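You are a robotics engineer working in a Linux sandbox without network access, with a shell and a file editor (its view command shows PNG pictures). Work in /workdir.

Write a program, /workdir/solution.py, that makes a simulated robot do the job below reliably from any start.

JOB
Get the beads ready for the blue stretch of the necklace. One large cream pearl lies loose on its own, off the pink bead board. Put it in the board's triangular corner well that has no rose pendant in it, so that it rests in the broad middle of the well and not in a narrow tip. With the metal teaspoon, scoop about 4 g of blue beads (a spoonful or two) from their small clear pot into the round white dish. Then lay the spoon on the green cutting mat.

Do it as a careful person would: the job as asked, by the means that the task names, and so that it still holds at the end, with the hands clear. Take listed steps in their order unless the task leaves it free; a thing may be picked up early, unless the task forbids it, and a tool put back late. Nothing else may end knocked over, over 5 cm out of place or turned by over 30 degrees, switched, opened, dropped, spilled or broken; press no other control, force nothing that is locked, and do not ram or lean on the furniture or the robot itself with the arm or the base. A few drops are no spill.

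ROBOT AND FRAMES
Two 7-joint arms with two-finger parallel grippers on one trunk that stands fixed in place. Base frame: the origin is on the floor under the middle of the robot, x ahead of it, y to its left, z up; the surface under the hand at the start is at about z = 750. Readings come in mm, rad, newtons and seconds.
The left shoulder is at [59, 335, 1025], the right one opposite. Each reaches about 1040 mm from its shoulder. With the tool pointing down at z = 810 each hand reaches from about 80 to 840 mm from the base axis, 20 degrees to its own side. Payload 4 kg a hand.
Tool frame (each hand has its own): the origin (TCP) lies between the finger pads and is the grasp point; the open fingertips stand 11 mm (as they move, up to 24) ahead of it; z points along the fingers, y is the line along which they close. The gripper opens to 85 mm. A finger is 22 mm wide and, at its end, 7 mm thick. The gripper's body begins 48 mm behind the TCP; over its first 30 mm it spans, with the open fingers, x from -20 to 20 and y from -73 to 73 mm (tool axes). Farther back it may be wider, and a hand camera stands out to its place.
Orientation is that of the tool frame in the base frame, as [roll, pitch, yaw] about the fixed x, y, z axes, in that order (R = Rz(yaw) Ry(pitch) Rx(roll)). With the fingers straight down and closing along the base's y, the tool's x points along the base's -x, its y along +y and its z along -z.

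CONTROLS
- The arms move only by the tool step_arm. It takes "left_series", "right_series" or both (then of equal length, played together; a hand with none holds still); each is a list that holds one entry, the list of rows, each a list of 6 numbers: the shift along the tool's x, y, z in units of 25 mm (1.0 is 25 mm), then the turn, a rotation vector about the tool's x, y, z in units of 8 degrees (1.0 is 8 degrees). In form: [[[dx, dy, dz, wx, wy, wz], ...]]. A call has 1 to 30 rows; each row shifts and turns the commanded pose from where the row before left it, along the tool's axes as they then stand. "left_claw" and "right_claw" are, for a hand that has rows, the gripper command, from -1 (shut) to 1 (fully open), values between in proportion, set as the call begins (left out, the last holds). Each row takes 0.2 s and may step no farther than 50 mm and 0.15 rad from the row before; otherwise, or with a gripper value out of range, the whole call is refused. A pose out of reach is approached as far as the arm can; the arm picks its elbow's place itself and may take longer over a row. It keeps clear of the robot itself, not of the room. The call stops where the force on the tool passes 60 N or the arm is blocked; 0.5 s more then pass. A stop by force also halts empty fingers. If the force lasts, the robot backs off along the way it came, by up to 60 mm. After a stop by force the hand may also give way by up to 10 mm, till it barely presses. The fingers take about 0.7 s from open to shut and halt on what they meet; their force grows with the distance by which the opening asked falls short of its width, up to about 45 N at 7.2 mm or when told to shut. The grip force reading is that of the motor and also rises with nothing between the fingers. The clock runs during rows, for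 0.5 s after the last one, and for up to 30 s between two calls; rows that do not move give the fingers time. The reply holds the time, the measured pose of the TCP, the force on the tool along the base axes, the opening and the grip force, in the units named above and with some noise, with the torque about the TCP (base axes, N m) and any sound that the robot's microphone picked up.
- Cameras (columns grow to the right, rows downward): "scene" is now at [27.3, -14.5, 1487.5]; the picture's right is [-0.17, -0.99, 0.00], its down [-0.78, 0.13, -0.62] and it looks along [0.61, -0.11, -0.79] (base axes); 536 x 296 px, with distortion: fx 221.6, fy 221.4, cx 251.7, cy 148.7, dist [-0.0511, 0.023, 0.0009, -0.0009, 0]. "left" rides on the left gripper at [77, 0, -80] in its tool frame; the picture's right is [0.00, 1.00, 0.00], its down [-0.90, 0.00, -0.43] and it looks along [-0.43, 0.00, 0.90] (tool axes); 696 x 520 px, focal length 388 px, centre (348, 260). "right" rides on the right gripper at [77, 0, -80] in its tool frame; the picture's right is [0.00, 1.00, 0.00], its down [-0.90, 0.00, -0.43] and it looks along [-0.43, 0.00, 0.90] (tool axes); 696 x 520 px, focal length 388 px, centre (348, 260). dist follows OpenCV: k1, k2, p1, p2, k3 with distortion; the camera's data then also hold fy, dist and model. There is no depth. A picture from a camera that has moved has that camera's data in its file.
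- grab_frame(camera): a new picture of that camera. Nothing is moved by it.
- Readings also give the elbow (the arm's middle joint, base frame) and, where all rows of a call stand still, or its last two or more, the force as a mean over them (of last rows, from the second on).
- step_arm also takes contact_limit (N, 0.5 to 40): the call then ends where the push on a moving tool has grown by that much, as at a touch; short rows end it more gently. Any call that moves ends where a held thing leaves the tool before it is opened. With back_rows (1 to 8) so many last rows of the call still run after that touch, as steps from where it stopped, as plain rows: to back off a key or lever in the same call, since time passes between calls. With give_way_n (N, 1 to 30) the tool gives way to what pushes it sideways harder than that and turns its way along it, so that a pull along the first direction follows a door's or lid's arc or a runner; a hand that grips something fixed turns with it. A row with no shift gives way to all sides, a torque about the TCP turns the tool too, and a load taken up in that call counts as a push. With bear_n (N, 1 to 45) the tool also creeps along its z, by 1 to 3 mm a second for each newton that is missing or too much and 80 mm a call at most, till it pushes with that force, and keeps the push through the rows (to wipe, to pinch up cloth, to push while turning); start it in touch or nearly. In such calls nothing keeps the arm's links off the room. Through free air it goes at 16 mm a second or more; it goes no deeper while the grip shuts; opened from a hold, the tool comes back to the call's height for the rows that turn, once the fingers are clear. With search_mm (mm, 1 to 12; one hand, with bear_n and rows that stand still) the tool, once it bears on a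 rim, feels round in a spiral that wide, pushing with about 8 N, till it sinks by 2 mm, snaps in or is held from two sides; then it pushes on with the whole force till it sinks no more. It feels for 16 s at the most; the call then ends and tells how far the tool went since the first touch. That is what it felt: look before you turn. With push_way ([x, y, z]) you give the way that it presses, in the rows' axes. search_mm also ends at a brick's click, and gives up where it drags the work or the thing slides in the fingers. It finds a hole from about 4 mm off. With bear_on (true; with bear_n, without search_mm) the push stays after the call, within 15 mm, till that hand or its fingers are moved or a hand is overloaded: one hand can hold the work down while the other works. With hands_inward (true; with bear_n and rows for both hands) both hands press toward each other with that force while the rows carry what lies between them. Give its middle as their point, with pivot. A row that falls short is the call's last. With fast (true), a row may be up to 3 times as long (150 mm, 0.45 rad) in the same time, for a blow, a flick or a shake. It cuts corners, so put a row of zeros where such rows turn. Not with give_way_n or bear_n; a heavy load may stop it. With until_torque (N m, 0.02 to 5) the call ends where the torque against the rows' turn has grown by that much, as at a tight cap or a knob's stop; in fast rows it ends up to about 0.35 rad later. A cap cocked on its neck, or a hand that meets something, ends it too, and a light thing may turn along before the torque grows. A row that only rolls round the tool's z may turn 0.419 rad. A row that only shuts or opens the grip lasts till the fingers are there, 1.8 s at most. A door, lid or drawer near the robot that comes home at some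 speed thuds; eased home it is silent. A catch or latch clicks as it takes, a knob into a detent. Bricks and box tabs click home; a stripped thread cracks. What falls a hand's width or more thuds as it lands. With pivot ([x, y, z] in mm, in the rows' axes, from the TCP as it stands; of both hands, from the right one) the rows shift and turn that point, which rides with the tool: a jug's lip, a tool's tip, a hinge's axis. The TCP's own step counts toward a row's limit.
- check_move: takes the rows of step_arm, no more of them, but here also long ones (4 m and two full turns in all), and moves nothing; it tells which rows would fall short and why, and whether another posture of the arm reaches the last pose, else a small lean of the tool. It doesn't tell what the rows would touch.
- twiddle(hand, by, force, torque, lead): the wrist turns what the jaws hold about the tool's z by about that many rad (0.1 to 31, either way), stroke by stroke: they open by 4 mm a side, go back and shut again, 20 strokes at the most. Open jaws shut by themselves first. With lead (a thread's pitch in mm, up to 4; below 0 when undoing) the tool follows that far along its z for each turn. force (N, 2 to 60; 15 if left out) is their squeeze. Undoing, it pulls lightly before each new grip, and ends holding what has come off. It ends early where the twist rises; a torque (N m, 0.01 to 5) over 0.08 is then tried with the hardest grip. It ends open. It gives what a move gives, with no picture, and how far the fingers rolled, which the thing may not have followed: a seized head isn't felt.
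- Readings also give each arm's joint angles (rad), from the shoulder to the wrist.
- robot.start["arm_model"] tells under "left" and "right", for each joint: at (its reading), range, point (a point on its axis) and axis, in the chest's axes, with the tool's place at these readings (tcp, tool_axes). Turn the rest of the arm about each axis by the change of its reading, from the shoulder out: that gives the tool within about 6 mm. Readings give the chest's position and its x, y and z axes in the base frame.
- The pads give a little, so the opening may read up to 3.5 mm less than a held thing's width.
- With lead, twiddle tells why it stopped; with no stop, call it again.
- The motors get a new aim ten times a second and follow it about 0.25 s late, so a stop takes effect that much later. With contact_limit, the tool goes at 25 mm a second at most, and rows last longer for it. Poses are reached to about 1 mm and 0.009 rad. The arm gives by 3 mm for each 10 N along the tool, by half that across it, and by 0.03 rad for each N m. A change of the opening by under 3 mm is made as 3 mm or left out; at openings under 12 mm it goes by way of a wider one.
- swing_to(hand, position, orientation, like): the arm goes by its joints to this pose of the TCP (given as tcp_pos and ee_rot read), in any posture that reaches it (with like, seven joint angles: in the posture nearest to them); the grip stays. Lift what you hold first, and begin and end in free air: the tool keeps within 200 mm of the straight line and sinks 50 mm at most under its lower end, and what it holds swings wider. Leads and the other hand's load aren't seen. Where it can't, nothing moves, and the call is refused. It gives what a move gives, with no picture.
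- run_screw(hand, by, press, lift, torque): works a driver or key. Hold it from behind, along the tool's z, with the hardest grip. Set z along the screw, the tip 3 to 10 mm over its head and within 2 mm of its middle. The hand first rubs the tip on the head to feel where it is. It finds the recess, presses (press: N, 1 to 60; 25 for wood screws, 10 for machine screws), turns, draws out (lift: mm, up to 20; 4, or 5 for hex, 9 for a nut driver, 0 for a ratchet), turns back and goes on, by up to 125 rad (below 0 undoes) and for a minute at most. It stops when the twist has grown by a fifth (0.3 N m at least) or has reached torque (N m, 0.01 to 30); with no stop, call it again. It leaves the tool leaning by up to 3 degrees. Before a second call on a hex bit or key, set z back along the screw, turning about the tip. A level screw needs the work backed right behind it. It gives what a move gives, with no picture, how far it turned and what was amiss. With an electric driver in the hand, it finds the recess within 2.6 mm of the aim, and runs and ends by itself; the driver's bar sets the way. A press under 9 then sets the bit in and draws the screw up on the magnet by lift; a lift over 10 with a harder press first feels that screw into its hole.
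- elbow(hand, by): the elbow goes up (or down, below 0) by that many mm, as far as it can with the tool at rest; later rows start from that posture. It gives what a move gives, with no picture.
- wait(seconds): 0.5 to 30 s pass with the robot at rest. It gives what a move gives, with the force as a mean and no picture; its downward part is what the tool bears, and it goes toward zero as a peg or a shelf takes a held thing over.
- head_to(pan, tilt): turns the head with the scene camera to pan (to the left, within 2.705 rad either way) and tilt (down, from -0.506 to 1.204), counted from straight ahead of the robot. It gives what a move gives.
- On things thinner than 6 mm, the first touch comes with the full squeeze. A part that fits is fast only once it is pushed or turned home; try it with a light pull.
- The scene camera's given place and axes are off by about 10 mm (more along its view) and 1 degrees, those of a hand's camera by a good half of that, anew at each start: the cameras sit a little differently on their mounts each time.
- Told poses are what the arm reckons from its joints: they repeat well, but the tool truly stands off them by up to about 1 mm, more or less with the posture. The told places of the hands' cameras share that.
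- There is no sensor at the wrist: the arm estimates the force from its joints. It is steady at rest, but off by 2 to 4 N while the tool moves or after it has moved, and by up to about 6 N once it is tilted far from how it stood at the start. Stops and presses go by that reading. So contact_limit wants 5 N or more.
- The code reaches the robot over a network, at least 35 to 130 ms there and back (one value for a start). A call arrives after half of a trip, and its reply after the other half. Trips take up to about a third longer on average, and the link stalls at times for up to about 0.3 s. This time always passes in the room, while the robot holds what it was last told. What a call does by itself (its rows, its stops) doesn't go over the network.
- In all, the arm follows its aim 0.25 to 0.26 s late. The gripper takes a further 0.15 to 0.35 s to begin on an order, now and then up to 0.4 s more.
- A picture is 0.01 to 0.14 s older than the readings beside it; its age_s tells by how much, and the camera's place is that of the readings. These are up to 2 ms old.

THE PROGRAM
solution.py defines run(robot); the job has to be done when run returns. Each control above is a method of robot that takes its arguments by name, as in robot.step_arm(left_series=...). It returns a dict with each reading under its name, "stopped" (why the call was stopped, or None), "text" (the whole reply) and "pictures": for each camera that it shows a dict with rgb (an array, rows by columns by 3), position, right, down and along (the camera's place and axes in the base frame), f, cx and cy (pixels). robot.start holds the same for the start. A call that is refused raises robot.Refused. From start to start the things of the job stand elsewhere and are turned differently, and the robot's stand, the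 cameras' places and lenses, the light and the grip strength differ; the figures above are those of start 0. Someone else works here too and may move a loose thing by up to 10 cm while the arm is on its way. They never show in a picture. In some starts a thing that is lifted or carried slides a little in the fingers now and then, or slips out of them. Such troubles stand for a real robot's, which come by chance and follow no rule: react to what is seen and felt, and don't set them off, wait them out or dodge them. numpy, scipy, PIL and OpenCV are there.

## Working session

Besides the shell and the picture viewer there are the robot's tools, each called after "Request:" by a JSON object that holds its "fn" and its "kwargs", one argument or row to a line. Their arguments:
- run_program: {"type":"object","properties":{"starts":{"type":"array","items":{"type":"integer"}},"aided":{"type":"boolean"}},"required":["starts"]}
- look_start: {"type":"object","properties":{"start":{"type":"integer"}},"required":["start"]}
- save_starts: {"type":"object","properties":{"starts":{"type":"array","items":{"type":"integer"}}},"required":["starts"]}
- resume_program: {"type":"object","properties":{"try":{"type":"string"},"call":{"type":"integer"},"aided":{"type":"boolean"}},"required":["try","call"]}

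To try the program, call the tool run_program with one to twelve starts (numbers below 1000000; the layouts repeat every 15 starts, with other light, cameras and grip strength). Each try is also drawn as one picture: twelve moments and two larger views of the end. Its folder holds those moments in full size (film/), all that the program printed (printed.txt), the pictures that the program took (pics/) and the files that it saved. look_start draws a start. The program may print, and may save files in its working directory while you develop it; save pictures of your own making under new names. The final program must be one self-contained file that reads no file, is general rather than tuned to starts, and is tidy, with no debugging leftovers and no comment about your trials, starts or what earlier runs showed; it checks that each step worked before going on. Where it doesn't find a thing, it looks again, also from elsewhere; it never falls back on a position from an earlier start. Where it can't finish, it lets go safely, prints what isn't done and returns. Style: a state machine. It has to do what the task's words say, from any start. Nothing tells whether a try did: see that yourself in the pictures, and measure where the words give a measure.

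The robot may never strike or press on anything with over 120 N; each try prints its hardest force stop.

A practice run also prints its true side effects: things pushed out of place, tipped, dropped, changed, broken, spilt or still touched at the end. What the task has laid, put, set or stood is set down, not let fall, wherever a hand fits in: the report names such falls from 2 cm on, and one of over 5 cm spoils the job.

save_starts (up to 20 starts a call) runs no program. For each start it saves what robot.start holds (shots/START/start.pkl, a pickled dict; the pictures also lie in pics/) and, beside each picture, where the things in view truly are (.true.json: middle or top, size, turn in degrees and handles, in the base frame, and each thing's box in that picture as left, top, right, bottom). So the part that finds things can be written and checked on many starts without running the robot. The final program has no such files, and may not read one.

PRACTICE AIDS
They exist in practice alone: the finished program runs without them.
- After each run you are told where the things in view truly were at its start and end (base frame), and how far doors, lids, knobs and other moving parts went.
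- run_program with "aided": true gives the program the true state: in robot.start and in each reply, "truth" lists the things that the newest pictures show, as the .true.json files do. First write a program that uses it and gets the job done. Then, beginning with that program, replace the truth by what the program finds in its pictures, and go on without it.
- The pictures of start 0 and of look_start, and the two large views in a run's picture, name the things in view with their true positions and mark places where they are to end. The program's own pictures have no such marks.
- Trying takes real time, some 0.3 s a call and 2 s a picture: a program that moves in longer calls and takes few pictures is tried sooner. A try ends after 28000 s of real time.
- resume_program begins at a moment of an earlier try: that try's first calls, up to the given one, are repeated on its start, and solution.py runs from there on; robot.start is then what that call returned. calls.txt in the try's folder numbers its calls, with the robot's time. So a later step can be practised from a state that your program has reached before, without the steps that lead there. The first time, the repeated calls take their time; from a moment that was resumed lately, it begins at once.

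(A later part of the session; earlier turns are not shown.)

```bash
cd /workdir && ls runs | tail -15 && wc -l src/*.py && cat dev/hook.py && cat dev/log.sh
```

```text
026_start46
026_start47
026_start48
026_start49
026_start50
027_start51
027_start52
027_start53
027_start54
027_start55
027_start56
027_start57
027_start58
027_start59
027_start73
  107 src/a_head.py
  221 src/b_camera.py
  222 src/c_arm.py
  346 src/d_things.py
  734 src/e_job.py
 1630 total


# ------------------------------------------------ development only
import pickle as _pickle, sys as _sys, time as _time
_n = [0]; _truth = [None]; _job = [None]
_call = Link.call
def _logged_call(self, control, **orders):
    reply = _call(self, control, **orders)
    if control == 'grab_frame': _truth[0] = reply.get('truth')
    if control == 'check_move' and 'short' in reply['text']: _log('check', reply['text'][:170])
    if control == 'step_arm' and _job[0].picked_at is not None:
        k = _job[0].arm.side + '_gripper_width'
        if abs(reply[k] - self.readings[k]) > 0.2 and reply[k] < 11: _log('slide', self.readings[k], reply[k])
    if control == 'swing_to': _log('swing', orders['hand'])
    if 'sound' in reply['text']: _log('sound', [l for l in reply['text'].split('\n') if 'sound' in l])
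    return reply
Link.call = _logged_call
def _log(*a):
    with open('log.txt', 'a') as f: print('%6.1f' % _job[0].arms[0].link.readings['time'], *a, file=f)
_look = Arm.look
def _saved_look(self):
    view = _look(self)
    f = _sys._getframe(1); names = ['x'] * (f.f_code.co_name == 'run')
    while f and f.f_code.co_name not in ('run', 'wrapper'): names.append(f.f_code.co_name); f = f.f_back
    j = _job[0]
    d = dict(view.picture, tag=names[-1], by=names[0], cam=self.side, mount=self.mount, truth=_truth[0], time=self.link.readings['time'],
             state={k: getattr(j, k) for k in ('pot', 'dish', 'spoon', 'pearl', 'board', 'mat', 'beads')}, hold=j.hold and j.hold.parameters, dip=j.shed_dip)
    _pickle.dump(d, open(f'shot_{_n[0]:03d}.pkl', 'wb')); _n[0] += 1
    return view
Arm.look = _saved_look
_init = Job.__init__
def _noted_init(self, robot):
    _init(self, robot); _job[0] = self
Job.__init__ = _noted_init
def _wrap(name):
    f = getattr(Job, name)
    @functools.wraps(f)
    def wrapper(self):
        t = _time.process_time()
        try:
            return f(self)
        except Setback as e:
            _log('SETBACK', e); raise
        finally:
            r = lambda v: None if v is None else np.round(np.asarray(v, float), 1).tolist()
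            _log(name, self.arm and self.arm.side, 'cpu %.1f' % (_time.process_time() - t), 'shots', _n[0], 'pot', r(self.pot), 'hold', r(self.hold and self.hold.parameters),
                 'w', self.arm and self.arm.opening, 'beads', self.beads, 'yaws', r([self.scoop_yaw, self.pour_yaw]), 'dip', self.shed_dip)
    setattr(Job, name, wrapper)
for _name in ('survey choose_well pick_pearl place_pearl check_pearl plan_spoon shift_spoon take_spoon aim_at_pot scoop pour weigh lay_spoon check_spoon finish '
              'check_load shed recover put_back').split():
    if hasattr(Job, _name): _wrap(_name)
_load = Hold.load
def _logged_load(self, view):
    n = _load(self, view); _log('   load', n); return n
Hold.load = _logged_load
_count = count_in_dish
def count_in_dish(view, dish):
    n = _count(view, dish); _log('   dish', n); return n
#!/bin/bash
# compact log
sed -E 's/cpu ([0-9.]+) /c\1 /; s/, 750.0\]/]/; s/ yaws / y/; s/ shots / s/; s/ hold None//; s/\.0\b//g' /workdir/runs/$1/log.txt | cut -c1-${2:-170}
```

```bash
cd /workdir && cat src/e_job.py
```

```text
# ---------------------------------------------------------------- the job

# The nearly shut gripper's outer points, in the tool frame.
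GRIPPER = np.array([(x, side * y, z) for side in (1, 0, -1) for x, y, z in (
    (11, 20, 24), (-11, 20, 24), (14, 32, 0), (-14, 32, 0), (20, 50, -30), (-20, 50, -30),
    (20, 68, -55), (-20, 68, -55), (-55, 30, -52), (-72, 30, -82), (-90, 30, -113), (100, 45, -65))], float)
YAWS = np.arange(-180.0, 180.0, 15.0)
CARRY = 80.0
# Where a hand looks down from, ahead of the robot and to the hand's own side.
LOOKOUTS = ((400.0, 200.0), (420.0, 470.0), (560.0, 160.0), (330.0, 90.0))

# Ways of the bowl's tip: ahead of the vessel's middle, height over the table, dip.
SCOOP_IN = ((-10, 70, 72), (-10, 40, 72))
SCOOP_UNDER = ((-7, 6, 72), (6, 5, 62), (23, 6, 48))
SCOOP_UP = ((25, 22, 38), (25, 34, 28), (24, 44, 19))
SCOOP_OUT = ((17, 49, 16), (17, 57, 8), (18, 69, 0), (16, 85, 0))
SHED = ((12, 47, 28), (6, 45, 45), (0, 45, 72))
# While pouring, the fingers and the handle stay higher than the pot, which may stand behind the dish.
POUR = ((14, 76, 0), (14, 44, 20), (10, 21, 36), (-4, 20, 56), (-8, 20, 72))
POUR_OUT = ((0, 34, 35), (12, 62, 10), (30, 76, 0))
POUR_LANES = (-8.0, 20.0, -24.0)

BEAD_GRAMS = 0.23
FEWEST_BEADS, MOST_BEADS = 16, 19
# Beads that stay in the bowl, and the dip at which the others roll off.
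SHED_DIPS = ((4, 43), (7, 39), (9, 36))
# Openings under which the fingers hold nothing, and hold the handle by its flat sides.
EMPTY, FLAT = 1.5, 3.8

PARTS = {"survey": "the table could not be surveyed",
         "pearl": "the pearl is not seen to rest in the middle of its well",
         "beads": "the dish is not seen to hold about 4 g of beads",
         "spoon": "the spoon is not seen to lie on the mat"}
MOST_SETBACKS, MOST_STATES = 8, 90


class Job:
    """The state machine: each state is a method that returns the next state or raises Setback."""

    def __init__(self, robot):
        link = Link(robot)
        self.arms = [Arm(link, "left"), Arm(link, "right")]
        self.arm, self.parked = self.arms[0], set()
        self.ahead, self.done = list(PARTS), set()
        self.setbacks = self.states = 0
        # What is known of the table.
        self.mat_views, self.not_pearls = [], []
        self.mat = self.board = self.well_side = None
        self.pearl = self.pot = self.dish = self.spoon = None
        self.beads = self.load = self.scoops = self.pours = 0
        self.counted = True
        # What the working hand holds, and what is planned for it.
        self.picked_at = self.hold = self.spoon_home = None
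        self.fumbles = 0
        self.pearl_way = self.trips = self.spoon_goals = None
        self.scoop_yaw = self.pour_yaw = self.shed_dip = 0.0
        self.spoon_is_turned = False

    def run(self):
        state = self.survey
        while state is not None:
            self.states += 1
            try:
                state = state()
            except Setback as setback:
                print(f"{state.__name__}: {setback}")
                self.setbacks += 1
                state = self.recover
            if state is not None and (self.setbacks > MOST_SETBACKS or self.states > MOST_STATES):
                self.leave_part()
                state = self.recover if self.ahead else self.finish

    # ------------------------------------------------------------ keeping track of the parts

    def leave_part(self):
        self.ahead = self.ahead[1:] if "survey" in self.done else []
        self.setbacks = self.states = 0

    def part_done(self):
        self.done.add(self.ahead[0])
        self.leave_part()
        return self.resume

    def resume(self):
        """Start the first open part, or start it again."""
        if not self.ahead:
            return self.finish
        if self.ahead[0] == "survey":
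            return self.survey
        if self.ahead[0] == "pearl":
            return self.choose_well if self.well_side is None else self.pick_pearl
        if self.hold is None:
            return self.plan_spoon
        return self.check_load if self.ahead[0] == "beads" else self.lay_spoon

    def recover(self):
        """Get the hand clear after a setback and go on from what it holds."""
        arm = self.arm
        if self.picked_at is None or arm.opening < EMPTY:
            self.picked_at = self.hold = None
            if self.ahead[0] != "pearl":
                self.spoon = None
            self.counted &= self.load == 0
            arm.grip(arm.opening + 5.0)
            arm.rise()
            return self.resume
        self.fumbles += 1
        if self.hold is None:
            return self.put_back
        if self.fumbles < 5:
            tip, _ = self.hold.spoon(arm.pose)
            arm.move([raised(arm.pose, max(0.0, TABLE + CARRY + 10.0 - tip[2]))], 15.0)
        return self.put_back if self.fumbles > 2 or arm.opening < FLAT else self.resume

    def put_back(self):
        """Set down what the hand holds, if it can where it was taken from."""
        if self.hold is None:
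            self.arm.begin([[raised(self.picked_at, CARRY), self.picked_at]], loaded=True)
            self.set_down(self.picked_at)
        else:
            self.lay_at([(self.spoon_home, -1.0)] + self.mat_places())
        return self.resume

    def finish(self):
        steps = [functools.partial(self.park, arm) for arm in self.arms]
        for step in [self.put_back, self.let_go] * (self.picked_at is not None) + steps:
            try:
                step()
            except Setback as setback:
                print(f"finish: {setback}")
        undone = [text for part, text in PARTS.items() if part not in self.done]
        print("Not done: " + "; ".join(undone) + "." if undone else
              f"The job is done; the dish holds {self.beads} beads, about {self.beads * BEAD_GRAMS:.1f} g.")

    def let_go(self):
        if self.picked_at is not None:
            self.set_down((at_height(self.arm.pose[0], self.picked_at[0][2]), self.arm.pose[1]))

    # ------------------------------------------------------------ moving and looking

    def work_with(self, arm):
        """Make room for one arm by parking the other."""
        for other in self.arms:
            if other is not arm:
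                self.park(other)
        self.parked.discard(arm)
        self.arm = arm
        return arm

    def park(self, arm):
        if arm not in self.parked:
            place = np.array([280.0, arm.sign * 680.0, TABLE + 270.0])
            arm.begin([[(place, tool_frame(yaw))] for yaw in YAWS], opening=FULLY_OPEN)
            self.parked.add(arm)

    def nearest_arm(self, point):
        return min(self.arms, key=lambda arm: gap(arm.reach.shoulder, point))

    def begin_with_either(self, point, ways, costs, opening):
        """Begin the best way with the arm nearest to a point, or else with the other."""
        nearest, other = sorted(self.arms, key=lambda arm: gap(arm.reach.shoulder, point))
        try:
            return self.work_with(nearest).begin(ways, costs, opening)
        except Setback:
            return self.work_with(other).begin(ways, costs, opening)

    def pinch(self, grasp, hover, narrowest, widest):
        """Feel down to what a thing lies on and shut the fingers round it."""
        arm = self.arm
        arm.move([raised(grasp, hover)], 12.0)
        arm.lower(raised(grasp, -6.0))
        if arm.pose[0][2] > grasp[0][2] + 4.0:
            raise Setback("a finger came down on something")
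        arm.move([raised(arm.pose, 0.9)])
        if not narrowest < arm.grip(0.0) < widest:
            raise Setback("the fingers missed")
        self.picked_at, self.fumbles = arm.pose, 0

    def set_down(self, release):
        arm = self.arm
        arm.lower(raised(release, 0.5))
        arm.grip(arm.opening + 16.0)
        self.picked_at = self.hold = None
        arm.move([raised(arm.pose, 20.0)], 8.0)
        arm.move([raised(arm.pose, 70.0)], 20.0)

    def overview(self, arm, x, y):
        """A picture of the table from high up."""
        turns = np.arange(0.0, 61.0, 15.0)
        place = np.array([x, arm.sign * y, TABLE + 350.0])
        arm.begin([[(place, tool_frame(arm.sign * (turn - 180.0)))] for turn in turns], turns / 100.0, FULLY_OPEN)
        return arm.look()

    def close_look(self, arm, target, distance):
        """A picture of a target from the robot's side, with the fingers wide open."""
        choices = list(itertools.product((0.0, 20.0, 40.0, 70.0), (0.0, 12.0)))
        arm.begin([[aimed(target, distance, arm.sign * (turn - 180.0), 90.0 + lean)] for turn, lean in choices],
                  [turn / 300.0 + lean / 100.0 for turn, lean in choices], FULLY_OPEN)
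        return arm.look()

    def search(self, name, find, near=None):
        """Look from one place after another, first close to near, until find gives something."""
        looks = [functools.partial(self.overview, x=x, y=y)
                 for x, y in np.roll(LOOKOUTS, -(self.setbacks // 2), axis=0)]
        arms = self.arms if near is None else sorted(self.arms, key=lambda arm: gap(arm.reach.shoulder, near))
        choices = list(itertools.product(looks, arms))
        if near is not None:
            choices.insert(0, (functools.partial(self.close_look, target=at_height(near, TABLE), distance=330.0), arms[0]))
        for look, arm in choices:
            try:
                found = find(look(self.work_with(arm)))
            except Setback:
                continue
            if found is not None:
                return found
        raise Setback(f"the {name} is nowhere to be seen")

    def clearance(self, points):
        """How far some points stay from the pot and the dish, counting those low enough to meet them."""
        least = 60.0
        for middle, radius, height in ((self.pot, POT_RADIUS, POT_HEIGHT), (self.dish, DISH_RADIUS, DISH_HEIGHT)):
            if middle is not None:
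                beside = np.linalg.norm(points[:, :2] - middle[:2], axis=1) - radius
                least = min(least, np.maximum(beside, 2.0 * (points[:, 2] - TABLE - height)).min())
        return least

    def hand_clearance(self, poses):
        return self.clearance(np.concatenate([place + GRIPPER @ frame.T for place, frame in poses]))

    def note_vessels(self, view):
        """Take note where a picture shows the pot or the dish for the first time, or moved."""
        def newest(known, seen):
            return seen if seen is not None and (known is None or 15.0 < gap(known, seen) < 130.0) else known

        self.pot, self.dish = newest(self.pot, find_pot(view)), newest(self.dish, find_dish(view))

    # ------------------------------------------------------------ getting to know the table

    def survey(self):
        self.parked.clear()
        self.mat_views = []
        views = []
        for arm in self.arms:
            view = self.overview(arm, *LOOKOUTS[0])
            arm.gains = balanced(view)
            views.append(View({**view.picture, "gains": arm.gains}))
        self.mat = find_mat(views) or self.search("mat", lambda view: find_mat([view]))
        for arm, edge in zip(self.arms, (self.mat[2], self.mat[1])):
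            self.calibrate_camera(self.work_with(arm), np.array([self.mat[0] + 45.0, edge - arm.sign * 110.0, MAT_TOP]))
        views = [View(view.picture, arm.mount) for view, arm in zip(views, self.arms)]
        self.mat_views += views
        self.mat, self.board = find_mat(self.mat_views), find_board(views)
        for view in views:
            self.note_vessels(view)
        self.spoon = find_spoon(*views)
        self.pearl = self.likeliest_pearl([spot for view in views for spot in find_pearls(view)])
        return self.part_done()

    def calibrate_camera(self, arm, target):
        pictures = []
        for distance, yaw, shift in ((280.0, 160.0, (0, 0)), (220.0, 85.0, (0, 0)), (220.0, 10.0, (0, 0)),
                                     (280.0, 85.0, (-40, -50)), (200.0, 160.0, (0, -40))):
            point = target + [shift[0], arm.sign * shift[1], 0.0]
            backs = (0.0, 30.0, 60.0)
            arm.begin([[aimed(point - [back, 0.0, 0.0], distance, -arm.sign * yaw)] for back in backs],
                      np.divide(backs, 200.0), FULLY_OPEN)
            pictures.append(arm.look().picture)
        mount, marks = calibrate(pictures, target + [30.0, 0.0, 0.0])
        if marks < 60:
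            raise Setback(f"the {arm.side} camera could not be calibrated")
        arm.mount = mount
        self.mat_views += [View(picture, mount) for picture in pictures]

    # ------------------------------------------------------------ the pearl

    def choose_well(self):
        if self.board is None:
            self.board = self.search("board", lambda view: find_board([view]))
        view = self.close_look(self.work_with(self.nearest_arm(self.board)), on_board(self.board, (22, 0, BOARD_TOP)),
                               200.0 + 15.0 * self.setbacks)
        self.board = fit_board(view, self.board, (20.0, 8.0, 3.0, 2.0))
        if self.board is None:
            raise Setback("the board's front edge was not made out")
        clutter = {side: well_clutter(view, self.board, side) for side in (1, -1)}
        if None in clutter.values() or max(clutter.values()) < 1.5 * min(clutter.values()):
            raise Setback("the well with the pendant was not made out")
        self.well_side = min(clutter, key=clutter.get)
        self.not_pearls += [middle for _, middle in find_pearls(self.look_at_well())
                            if self.over_board(middle) and gap(middle, self.well) > 10.0]
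        return self.pick_pearl

    @property
    def well(self):
        return well_middle(self.board, self.well_side)

    def look_at_well(self):
        view = self.close_look(self.work_with(self.nearest_arm(self.well)), self.well - [12.0, 0.0, 0.0], 170.0)
        board = fit_board(view, self.board, (6.0, 2.0, 2.0))
        if board is None:
            self.board = self.well_side = None
            raise Setback("the board is not where it was")
        self.board = board
        return view

    def over_board(self, point):
        ahead, aside, _ = turned("z", self.board[2]).T @ (point - at_height(self.board, 0.0))
        return ahead > -3.0 and abs(aside) < BOARD_WIDTH / 2.0 + 3.0

    def likeliest_pearl(self, spots, least=0.09):
        """The best spot that is not part of something else."""
        for score, middle in sorted(spots, key=lambda spot: -spot[0]):
            on_spoon = self.spoon is not None and min(
                gap(middle, self.spoon[0] - back * heading(self.spoon[1])) for back in range(0, 141, 10)) < 15.0
            on_the_board = self.board is not None and self.over_board(middle)
            beside_well = self.well_side is not None and gap(middle, self.well) < 60.0
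            if (score >= least and not on_spoon and (beside_well or not on_the_board)
                    and self.clearance(middle[None]) > 3.0 and all(gap(middle, other) > 6.0 for other in self.not_pearls)):
< truncated lines 318-446 >
...s[arm]
            self.work_with(arm)
            return self.take_spoon
        self.spoon_goals = self.better_spoon_places(trips)
        return self.shift_spoon

    def better_spoon_places(self, trips):
        """Free places on the table from which a hand can take the spoon to scoop, with their costs."""
        here = self.spoon_points(self.spoon)
        middle = self.spoon[0] - SPOON_LENGTH / 2.0 * heading(self.spoon[1])
        nearest = min(here[:, 0].min(), self.pot[0] - POT_RADIUS, self.dish[0] - DISH_RADIUS + 15.0)
        shifts = sorted(itertools.product(np.arange(-180.0, 181.0, 30.0), repeat=2), key=lambda shift: np.hypot(*shift))
        places = []
        for yaw in YAWS[::2]:
            for shift in shifts:
                spoon = at_height(middle + [*shift, 0.0], TABLE + SPOON_RIM) + SPOON_LENGTH / 2.0 * heading(yaw), yaw
                points = self.spoon_points(spoon)
                if (nearest <= points[:, 0].min() and points[:, 0].max() < self.mat[0] - 12.0
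                        and self.clearance(points) > 30.0 and self.hand_clearance([Hold().pose(*spoon)]) > 20.0):
                    places.append((spoon, np.hypot(*shift) / 1000.0))
                    break
        rated = []
        for spoon, cost in places:
            room = max(arm.reach.enter(self.grasp_ways(spoon, trips[arm][:5]))[0].max() for arm in trips)
            if room > 0.12:
                rated.append((spoon, cost - min(room, AMPLE_ROOM)))
        if not rated:
            raise Setback("there is no free place from which to take the spoon")
        return rated

    def see_spoon(self, expected):
        """Update the lying spoon's place from a close picture; tells whether it is about as expected."""
        view = self.arm.look()
        self.spoon = find_spoon(view) or fit_spoon(view, *expected, (6.0, 3.0, 1.5))
        if self.spoon is None:
            raise Setback("the spoon is not where it was seen")
        self.note_vessels(view)
        return gap(self.spoon[0], expected[0]) < 15.0 and abs(wrapped(self.spoon[1] - expected[1])) < 12.0

    def upright_grasp(self, spoon, behind_tip, side):
        """The pose that pinches the lying spoon's handle from straight above."""
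        return spoon[0] - behind_tip * heading(spoon[1]) + (FINGER_TIP - SPOON_RIM) * UP, tool_frame(spoon[1] + side)

    def pinch_spoon(self, grasp):
        """Pinch the handle, after a light touch on it that levels a spoon which rests askew."""
        arm = self.arm
        arm.move([raised(grasp, 19.0)], 6.0, opening=0.0)
        arm.lower(raised(grasp, 3.0))
        arm.move([raised(grasp, 19.0)], 6.0)
        arm.grip(26.0)
        self.pinch(grasp, 14.0, 4.5, 9.5)

    def shift_spoon(self):
        """Pick the spoon from above and lay it at one of the goals."""
        behind_tip = max((80.0, 100.0, 65.0, 120.0), key=lambda behind: min(
            20.0, self.hand_clearance([self.upright_grasp(self.spoon, behind, 0.0)])))
        goals = sorted(self.spoon_goals, key=lambda goal: goal[1] + gap(goal[0][0], self.spoon[0]) / 2000.0)[:60]
        choices = list(itertools.product(goals, (0.0, 180.0), (0.0, 180.0)))

        def way(spoon, choice, height=CARRY):
            (goal, _), side, turn = choice
            grasp, release = (self.upright_grasp(place, behind_tip, side) for place in (spoon, goal))
            lifted, over = raised(grasp, height), raised(release, height)
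            middle = between(lifted, over, 2)[0]
            return [raised(grasp, 110.0), grasp, lifted, (middle[0], turned("z", turn) @ middle[1]), over, release]

        costs = [cost + (turn + abs(wrapped(goal[1] - self.spoon[1]))) / 2000.0 for (goal, cost), _, turn in choices]
        choice = choices[self.begin_with_either(self.spoon[0], [way(self.spoon, choice) for choice in choices],
                                                costs, FULLY_OPEN)]
        if not self.see_spoon(self.spoon):
            return self.plan_spoon
        arm, spoon, self.spoon = self.arm, self.spoon, None
        arm.move([raised(way(spoon, choice)[1], 50.0)], opening=30.0)
        self.pinch_spoon(way(spoon, choice)[1])
        swept = np.array([(along, 0.0, FINGER_TIP) for along in np.linspace(-behind_tip, behind_tip, 9)])
        for height in (12.0, DISH_HEIGHT + 12.0, CARRY)[self.ahead[0] == "spoon":]:
            lifted, middle, over, release = way(spoon, choice, height)[2:]
            poses = subdivided(lifted, [middle, over], 15.0, 0.15)
            if min(self.hand_clearance(poses), self.clearance(np.concatenate([p + swept @ f.T for p, f in poses])) - 15.0) > 5.0:
                break
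        arm.move([lifted], 10.0)
        arm.move([middle, over, raised(release, 8.0)], 20.0)
        self.set_down(release)
        self.spoon, self.spoon_is_turned = choice[0][0], True
        return self.check_spoon if self.ahead[0] == "spoon" else self.plan_spoon

    def take_spoon(self):
        arm, spoon, self.spoon = self.arm, self.spoon, None
        arm.begin(self.grasp_ways(spoon, self.trips), opening=60.0)
        if not self.see_spoon(spoon):
            self.spoon_is_turned = False
            return self.plan_spoon
        spoon, self.spoon = self.spoon, None
        arm.move([raised(Hold().pose(*spoon), 30.0)], 20.0, opening=26.0)
        spoon = fit_spoon(arm.look(), *spoon, (3.0, 1.5))
        if spoon is None:
            raise Setback("the spoon is not where it was seen")
        self.pinch_spoon(Hold().pose(*spoon))
        self.hold, self.spoon_home = Hold(opening=arm.opening), spoon
        arm.move([self.hold.pose(at_height(spoon[0], TABLE + CARRY), spoon[1])], 12.0)
        seen = self.hold.felt(arm.opening).seen(arm.look(), roll=4.0)
        if seen is None or not seen.is_secure:
            return self.put_back
        return self.check_load if self.scoops else self.aim_at_pot

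    # ------------------------------------------------------------ scooping and pouring

    def sight(self, vessel, yaw, aside, height=72.0):
        """The pose from which the camera looks down on a vessel past the empty spoon."""
        return self.hold.pose(vessel + 30.0 * heading(yaw) + aside * heading(yaw + 90.0) + height * UP, yaw, 30.0)

    def feel_hold(self):
        """Follow a slide of the spoon by the fingers' opening; tells whether there was one."""
        slid = self.arm.opening > FLAT and abs(self.arm.opening - self.hold.opening) > 0.25
        if slid:
            self.hold = self.hold.felt(self.arm.opening)
        return slid

    def see_hold(self, view):
        """Follow the spoon as it slides and turns in the fingers; tells whether it was made out."""
        if self.arm.opening < FLAT:
            raise Setback("the spoon has turned on its side")
        self.feel_hold()
        seen = self.hold.seen(view)
        self.hold = seen or self.hold
        return seen is not None

    def guide(self, vessel, yaw, marks, step, turn=0.13):
        """Lead the bowl's tip along a way through a vessel."""
        self.feel_hold()
        self.arm.move(self.spoon_way(self.hold, vessel, yaw, marks), step, turn)

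    def check_load(self):
        """Choose what to do by the number of beads on the spoon."""
        view = self.arm.look()
        self.see_hold(view)
        self.load = self.hold.load(view)
        if self.load == 0:
            return self.aim_at_pot if self.counted else self.weigh
        at_most = self.load + self.load // 5
        return self.pour if self.beads == 0 or self.beads + at_most <= MOST_BEADS else self.shed

    def aim_at_pot(self):
        arm, hold = self.arm, self.hold
        if self.pot is None or self.dish is None or not hold.can_scoop:
            return self.put_back
        choices = list(itertools.product(YAWS, (-70.0, -35.0, 0.0, 35.0, 70.0), (55.0, -55.0)))
        ways = [[self.sight(self.pot, yaw, aside, CARRY), *self.round_trip(hold, yaw, yaw + turn)]
                for yaw, turn, aside in choices]
        costs = [abs(turn) / 1000.0 + 0.05 * (gap(self.pot + aside * heading(yaw + 90.0), self.dish) < DISH_RADIUS + 35.0)
                 for yaw, turn, aside in choices]
        self.scoop_yaw, turn, _ = choices[arm.begin(ways, costs)]
        self.pour_yaw = self.scoop_yaw + turn
        expected, view = self.pot, arm.look()
        self.pot = find_pot(view)
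        if self.pot is None:
            arm.move([raised(arm.pose, 120.0)])
            self.pot = find_pot(arm.look())
            return self.aim_at_pot
        if gap(self.pot, expected) > 15.0:
            return self.aim_at_pot
        if not self.see_hold(view):
            raise Setback("the spoon's bowl was not made out")
        return self.scoop if self.hold.can_scoop else self.put_back

    def scoop(self):
        arm, pot, yaw = self.arm, self.pot, self.scoop_yaw
        arm.move(self.spoon_way(self.hold, pot, yaw, ((-10, CARRY, 50), SCOOP_IN[0])), 20.0)
        if self.feel_hold() or arm.opening < FLAT or not heap_is_at(arm.look(), pot):
            arm.move([raised(arm.pose, 20.0)], 20.0)
            return self.aim_at_pot
        self.guide(pot, yaw, SCOOP_IN[1:], 10.0)
        self.guide(pot, yaw, SCOOP_UNDER, 5.0, 0.05)
        self.guide(pot, yaw, SCOOP_UP + SCOOP_OUT, 5.0, 0.05)
        self.scoops, self.shed_dip = self.scoops + 1, 0.0
        return self.check_load

    def shed(self):
        """Tip some beads back into the pot, a little more steeply each time."""
        if self.pot is None:
            return self.put_back
        ways = [self.spoon_way(self.hold, self.pot, yaw, (SCOOP_OUT[-1], SHED[-1])) for yaw in YAWS]
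        self.scoop_yaw = yaw = YAWS[self.arm.begin(ways, np.abs(wrapped(YAWS - self.scoop_yaw)) / 50.0, loaded=True)]
        self.shed_dip = min(SHED[-1][2], max(self.shed_dip + 2.5, np.interp(MOST_BEADS - self.beads, *zip(*SHED_DIPS))))
        marks = np.array(SCOOP_OUT[::-1] + SHED)
        down = [*marks[marks[:, 2] < self.shed_dip], [np.interp(self.shed_dip, marks[:, 2], column) for column in marks.T]]
        self.guide(self.pot, yaw, down, 8.0, 0.06)
        self.guide(self.pot, yaw, down[-2::-1], 8.0, 0.09)
        return self.check_load

    def pour(self):
        arm = self.arm
        if self.dish is None:
            self.shed_dip = SHED[-1][2]
            return self.shed
        ways = [self.spoon_way(self.hold, self.dish, yaw, ((8, CARRY, 0), POUR[-1])) for yaw in YAWS]
        self.pour_yaw = yaw = YAWS[arm.begin(ways, np.abs(wrapped(YAWS - self.pour_yaw)) / 500.0, loaded=True)]
        expected, self.dish = self.dish, find_dish(arm.look())
        if self.dish is None:
            arm.move([raised(arm.pose, 140.0)], 20.0)
            self.dish = find_dish(arm.look())
            arm.move([raised(arm.pose, -140.0)], 20.0)
        if self.dish is None or gap(self.dish, expected) > 15.0:
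            return self.pour
        lane = self.dish + POUR_LANES[self.pours % len(POUR_LANES)] * heading(yaw + 90.0)
        self.pours, self.counted = self.pours + 1, False
        for _ in range(3):
            self.guide(lane, yaw, POUR, 6.0, 0.06)
            self.guide(lane, yaw, POUR_OUT, 10.0)
            self.feel_hold()
            self.load = self.hold.load(arm.look())
            if self.load == 0:
                break
        return self.weigh

    def weigh(self):
        """Count the beads in the dish from two sides, since one may hide another."""
        arm, counts = self.arm, []
        if self.dish is None:
            return self.put_back
        for aside in (70.0, -70.0):
            arm.begin([[self.sight(self.dish, yaw, aside)] for yaw in YAWS], np.abs(wrapped(YAWS - self.pour_yaw)) / 100.0)
            counts.append(count_in_dish(arm.look(), self.dish))
        self.beads, self.counted, self.fumbles = max(counts), True, 0
        if self.beads > MOST_BEADS + 2:
            self.leave_part()
            return self.resume
        return self.part_done() if self.beads >= FEWEST_BEADS - (self.scoops > 3) else self.aim_at_pot

    # ------------------------------------------------------------ putting the spoon down

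    def mat_places(self):
        """Places for the spoon on the bare mat, with room for the hand, and how snug each is."""
        front, right, left = self.mat
        chart = Chart((front + 100.0, (right + left) / 2.0), 420.0, 3.0, MAT_TOP)
        bare = np.any([view.sample(closed(view.green, 3).astype(np.uint8), chart.points) for view in self.mat_views], axis=0)
        bare = closed(bare, 1)
        on_mat, unhindered = (ndimage.distance_transform_edt(mask) * chart.cell
                              for mask in (bare, bare | (chart.points[..., 0] < front + 15.0)))

        def least(distances, points):
            return ndimage.map_coordinates(distances, chart.cells(points).T, order=0).min()

        places = []
        for middle in chart.points[::5, ::5][on_mat[::5, ::5] > 25.0]:
            for yaw in YAWS:
                spoon = middle + SPOON_RIM * UP + SPOON_LENGTH / 2.0 * heading(yaw), yaw
                margin = least(on_mat, spoon[0] - np.arange(0.0, 141.0, 20.0)[:, None] * heading(yaw))
                if margin > 22.0 and middle[0] < front + 160.0:
                    place, frame = Hold().pose(*spoon)
                    hand = place + GRIPPER @ frame.T
                    if (least(unhindered, hand[hand[:, 2] < MAT_TOP + 45.0]) > 6.0
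                            and self.clearance(np.concatenate([hand, self.spoon_points(spoon)])) > 12.0):
                        places.append((spoon, max(0.0, 42.0 - margin) / 80.0))
        if not places:
            raise Setback("there is no bare place on the mat")
        return places

    def lay_at(self, places):
        """Lay the held spoon down at the best of some places."""
        arm = self.arm
        ways = [[self.hold.pose(at_height(tip, TABLE + CARRY), yaw), self.hold.pose(tip, yaw)] for (tip, yaw), _ in places]
        costs = [cost + gap(tip, arm.pose[0]) / 2000.0 for (tip, _), cost in places]
        spoon = places[arm.begin(ways, costs, loaded=self.load > 0)][0]
        if arm.opening > FLAT:
            self.see_hold(arm.look())
        release = self.hold.pose(*spoon)
        ground = spoon[0][2] - SPOON_RIM
        release = raised(release, max(0.0, ground + 0.5 - (release[0] + release[1] @ Hold.CORNER)[2]))
        arm.move([raised(release, 10.0)], 12.0)
        self.set_down(release)
        self.spoon, self.spoon_is_turned = spoon, True

    def lay_spoon(self):
        self.lay_at(self.mat_places())
        return self.check_spoon

    def check_spoon(self):
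        self.arm.grip(FULLY_OPEN)
        self.see_spoon(self.spoon)
        front, right, left = self.mat
        points = self.spoon_points(self.spoon)
        if points[:, 0].min() < front or points[:, 1].min() < right or points[:, 1].max() > left:
            raise Setback("the spoon does not lie wholly on the mat")
        return self.part_done()


def run(robot):
    Job(robot).run()
```

```bash
cd /workdir && sed -n 316,448p src/e_job.py
```

```text
            if (score >= least and not on_spoon and (beside_well or not on_the_board)
                    and self.clearance(middle[None]) > 3.0 and all(gap(middle, other) > 6.0 for other in self.not_pearls)):
                return middle
        return None

    def pearl_ways(self, pearl):
        """Ways to pick the pearl and set it in the well, and their costs."""
        ways, costs = [], []
        for yaw, well_yaw in itertools.product(self.board[2] + YAWS, self.board[2] + YAWS[::6]):
            if abs(wrapped(yaw - well_yaw)) > (5.0 if self.over_board(pearl) else 95.0):
                continue
            grasp = pearl + (FINGER_TIP - PEARL_RADIUS) * UP, tool_frame(yaw)
            release = self.well + FINGER_TIP * UP, tool_frame(well_yaw)
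            for height in (BOARD_TOP + 14.0, TABLE + POT_HEIGHT + 15.0):
                carry = [(at_height(pose[0], height + FINGER_TIP), pose[1]) for pose in (grasp, release)]
                if self.hand_clearance(between(*carry, 12)) > 8.0:
                    break
            ways.append([raised(grasp, 90.0), grasp, *carry, release])
            costs.append(max(0.0, 25.0 - self.hand_clearance([grasp])) / 30.0 + (height - TABLE) / 300.0
                         + abs(wrapped(yaw - well_yaw)) / 900.0)
        return ways, costs

    def pick_pearl(self):
        pearl, self.pearl = self.pearl, None
        if pearl is None:
            pearl = self.search("pearl", lambda view: self.likeliest_pearl(find_pearls(view)), self.well - [90.0, 0.0, 0.0])
        if gap(pearl, self.well) < 6.0:
            return self.check_pearl
        ways, costs = self.pearl_ways(pearl)
        way = ways[self.begin_with_either((pearl + self.well) / 2.0, ways, costs, 24.0)]
        arm = self.arm
        for hover, reach, shift in ((90.0, 110.0, 12.0), (28.0, 30.0, 5.0)):
            arm.move([raised(way[1], hover)], 20.0)
            view = arm.look()
            seen = self.likeliest_pearl(find_pearls(view, pearl, reach), 0.12)
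            if seen is None:
                self.not_pearls += [pearl] * (hover > 50.0)
                raise Setback("the pearl is not where it was seen")
            if gap(seen, pearl) > shift:
                self.pearl = seen
                self.note_vessels(view)
                return self.pick_pearl
            way = [(pose[0] + seen - pearl, pose[1]) for pose in way[:3]] + way[3:]
            pearl = seen
        if self.over_board(pearl):
            arm.grip(12.0)
        self.pinch(way[1], 14.0 if self.over_board(pearl) else 6.0, 6.5, 10.0)
        self.pearl_way = way[2:]
        return self.place_pearl

    def place_pearl(self):
        arm = self.arm
        lifted, over_well, release = self.pearl_way
        arm.move([lifted], 10.0)
        arm.move([over_well], 20.0)
        arm.move([raised(release, 16.0)], 10.0)
        if arm.opening < 5.0:
            raise Setback("the pearl slipped out")
        arm.lower(raised(release, 1.5))
        if arm.pose[0][2] > release[0][2] + 7.0:
            self.well_side = None
            raise Setback("the fingers came down on the well's rim")
        arm.grip(arm.opening + 4.0)
        self.picked_at = None
        arm.move([raised(arm.pose, 25.0)], 6.0)
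        return self.check_pearl

    def check_pearl(self):
        view = self.look_at_well()
        self.pearl = self.likeliest_pearl(find_pearls(view, self.well, 100.0), 0.1)
        if self.pearl is None or gap(self.pearl, self.well) > 8.0:
            raise Setback("the pearl is not in the middle of the well")
        return self.part_done()

    # ------------------------------------------------------------ taking the spoon

    def spoon_way(self, hold, vessel, yaw, marks):
        return [hold.pose(vessel + ahead * heading(yaw) + height * UP, yaw, dip) for ahead, height, dip in marks]

    def spoon_points(self, spoon):
        return spoon[0] + spoon_outline()[::4] @ turned("z", spoon[1]).T

    def round_trip(self, hold, yaw, pour_yaw):
        """The poses that bound one trip from the pot to the dish."""
        in_pot = ((0, CARRY, 0), SCOOP_IN[0], SCOOP_UNDER[0], SCOOP_UNDER[-1], SCOOP_OUT[-1])
        return (self.spoon_way(hold, self.pot, yaw, in_pot)
                + self.spoon_way(hold, self.dish, pour_yaw, ((8, CARRY, 0), POUR[-1])))

    def good_trips(self, arm):
        """The headings for scooping and pouring that leave an arm the most room."""
        pairs = [(yaw, yaw + turn) for yaw in YAWS for turn in (-70.0, -35.0, 0.0, 35.0, 70.0)]
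        room, _ = arm.reach.enter([self.round_trip(Hold(), *pair) for pair in pairs])
        best = {}
        for k in np.argsort(-room):
            if room[k] > 0.1:
                best.setdefault(pairs[k][0], pairs[k])
        return list(best.values())[:10]

    def grasp_ways(self, spoon, trips):
        """Ways to take the lying spoon and go on to scoop and pour, turning either way round."""
        hold = Hold()
        grasp = hold.pose(*spoon)
        lifted = hold.pose(at_height(spoon[0], TABLE + CARRY), spoon[1])
        ways = []
        for trip in trips:
            poses = self.round_trip(hold, *trip)
            middle = between(lifted, poses[0], 2)[0]
            ways += [[lifted, grasp, lifted, (middle[0], turned("z", turn) @ middle[1]), *poses] for turn in (0.0, 180.0)]
        return ways

    def plan_spoon(self):
        """Choose the hand that takes the spoon, or a place where it has to be laid first."""
        if self.spoon is None:
            self.spoon_is_turned = False
            self.spoon = self.search("spoon", find_spoon, self.arm.pose[0])
        if self.ahead[0] == "spoon":
            self.spoon_goals = self.mat_places()
            return self.shift_spoon
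        if self.pot is None:
            self.pot = self.search("pot", find_pot)
        if self.dish is None:
            self.dish = self.search("dish", find_dish)
        trips = {arm: self.good_trips(arm) for arm in self.arms}
        trips = {arm: found for arm, found in trips.items() if found}
        if not trips:
            self.pot = self.dish = None
            raise Setback("neither hand can scoop from the pot into the dish")
        room = {arm: arm.reach.enter(self.grasp_ways(self.spoon, trips[arm]))[0].max() for arm in trips}
        arm = max(room, key=lambda arm: room[arm] - gap(arm.reach.shoulder, self.spoon[0]) / 3000.0)
        if room[arm] > (0.06 if self.spoon_is_turned else 0.16) and self.hand_clearance([Hold().pose(*self.spoon)]) > 4.0:
            self.trips = trips[arm]
            self.work_with(arm)
            return self.take_spoon
```

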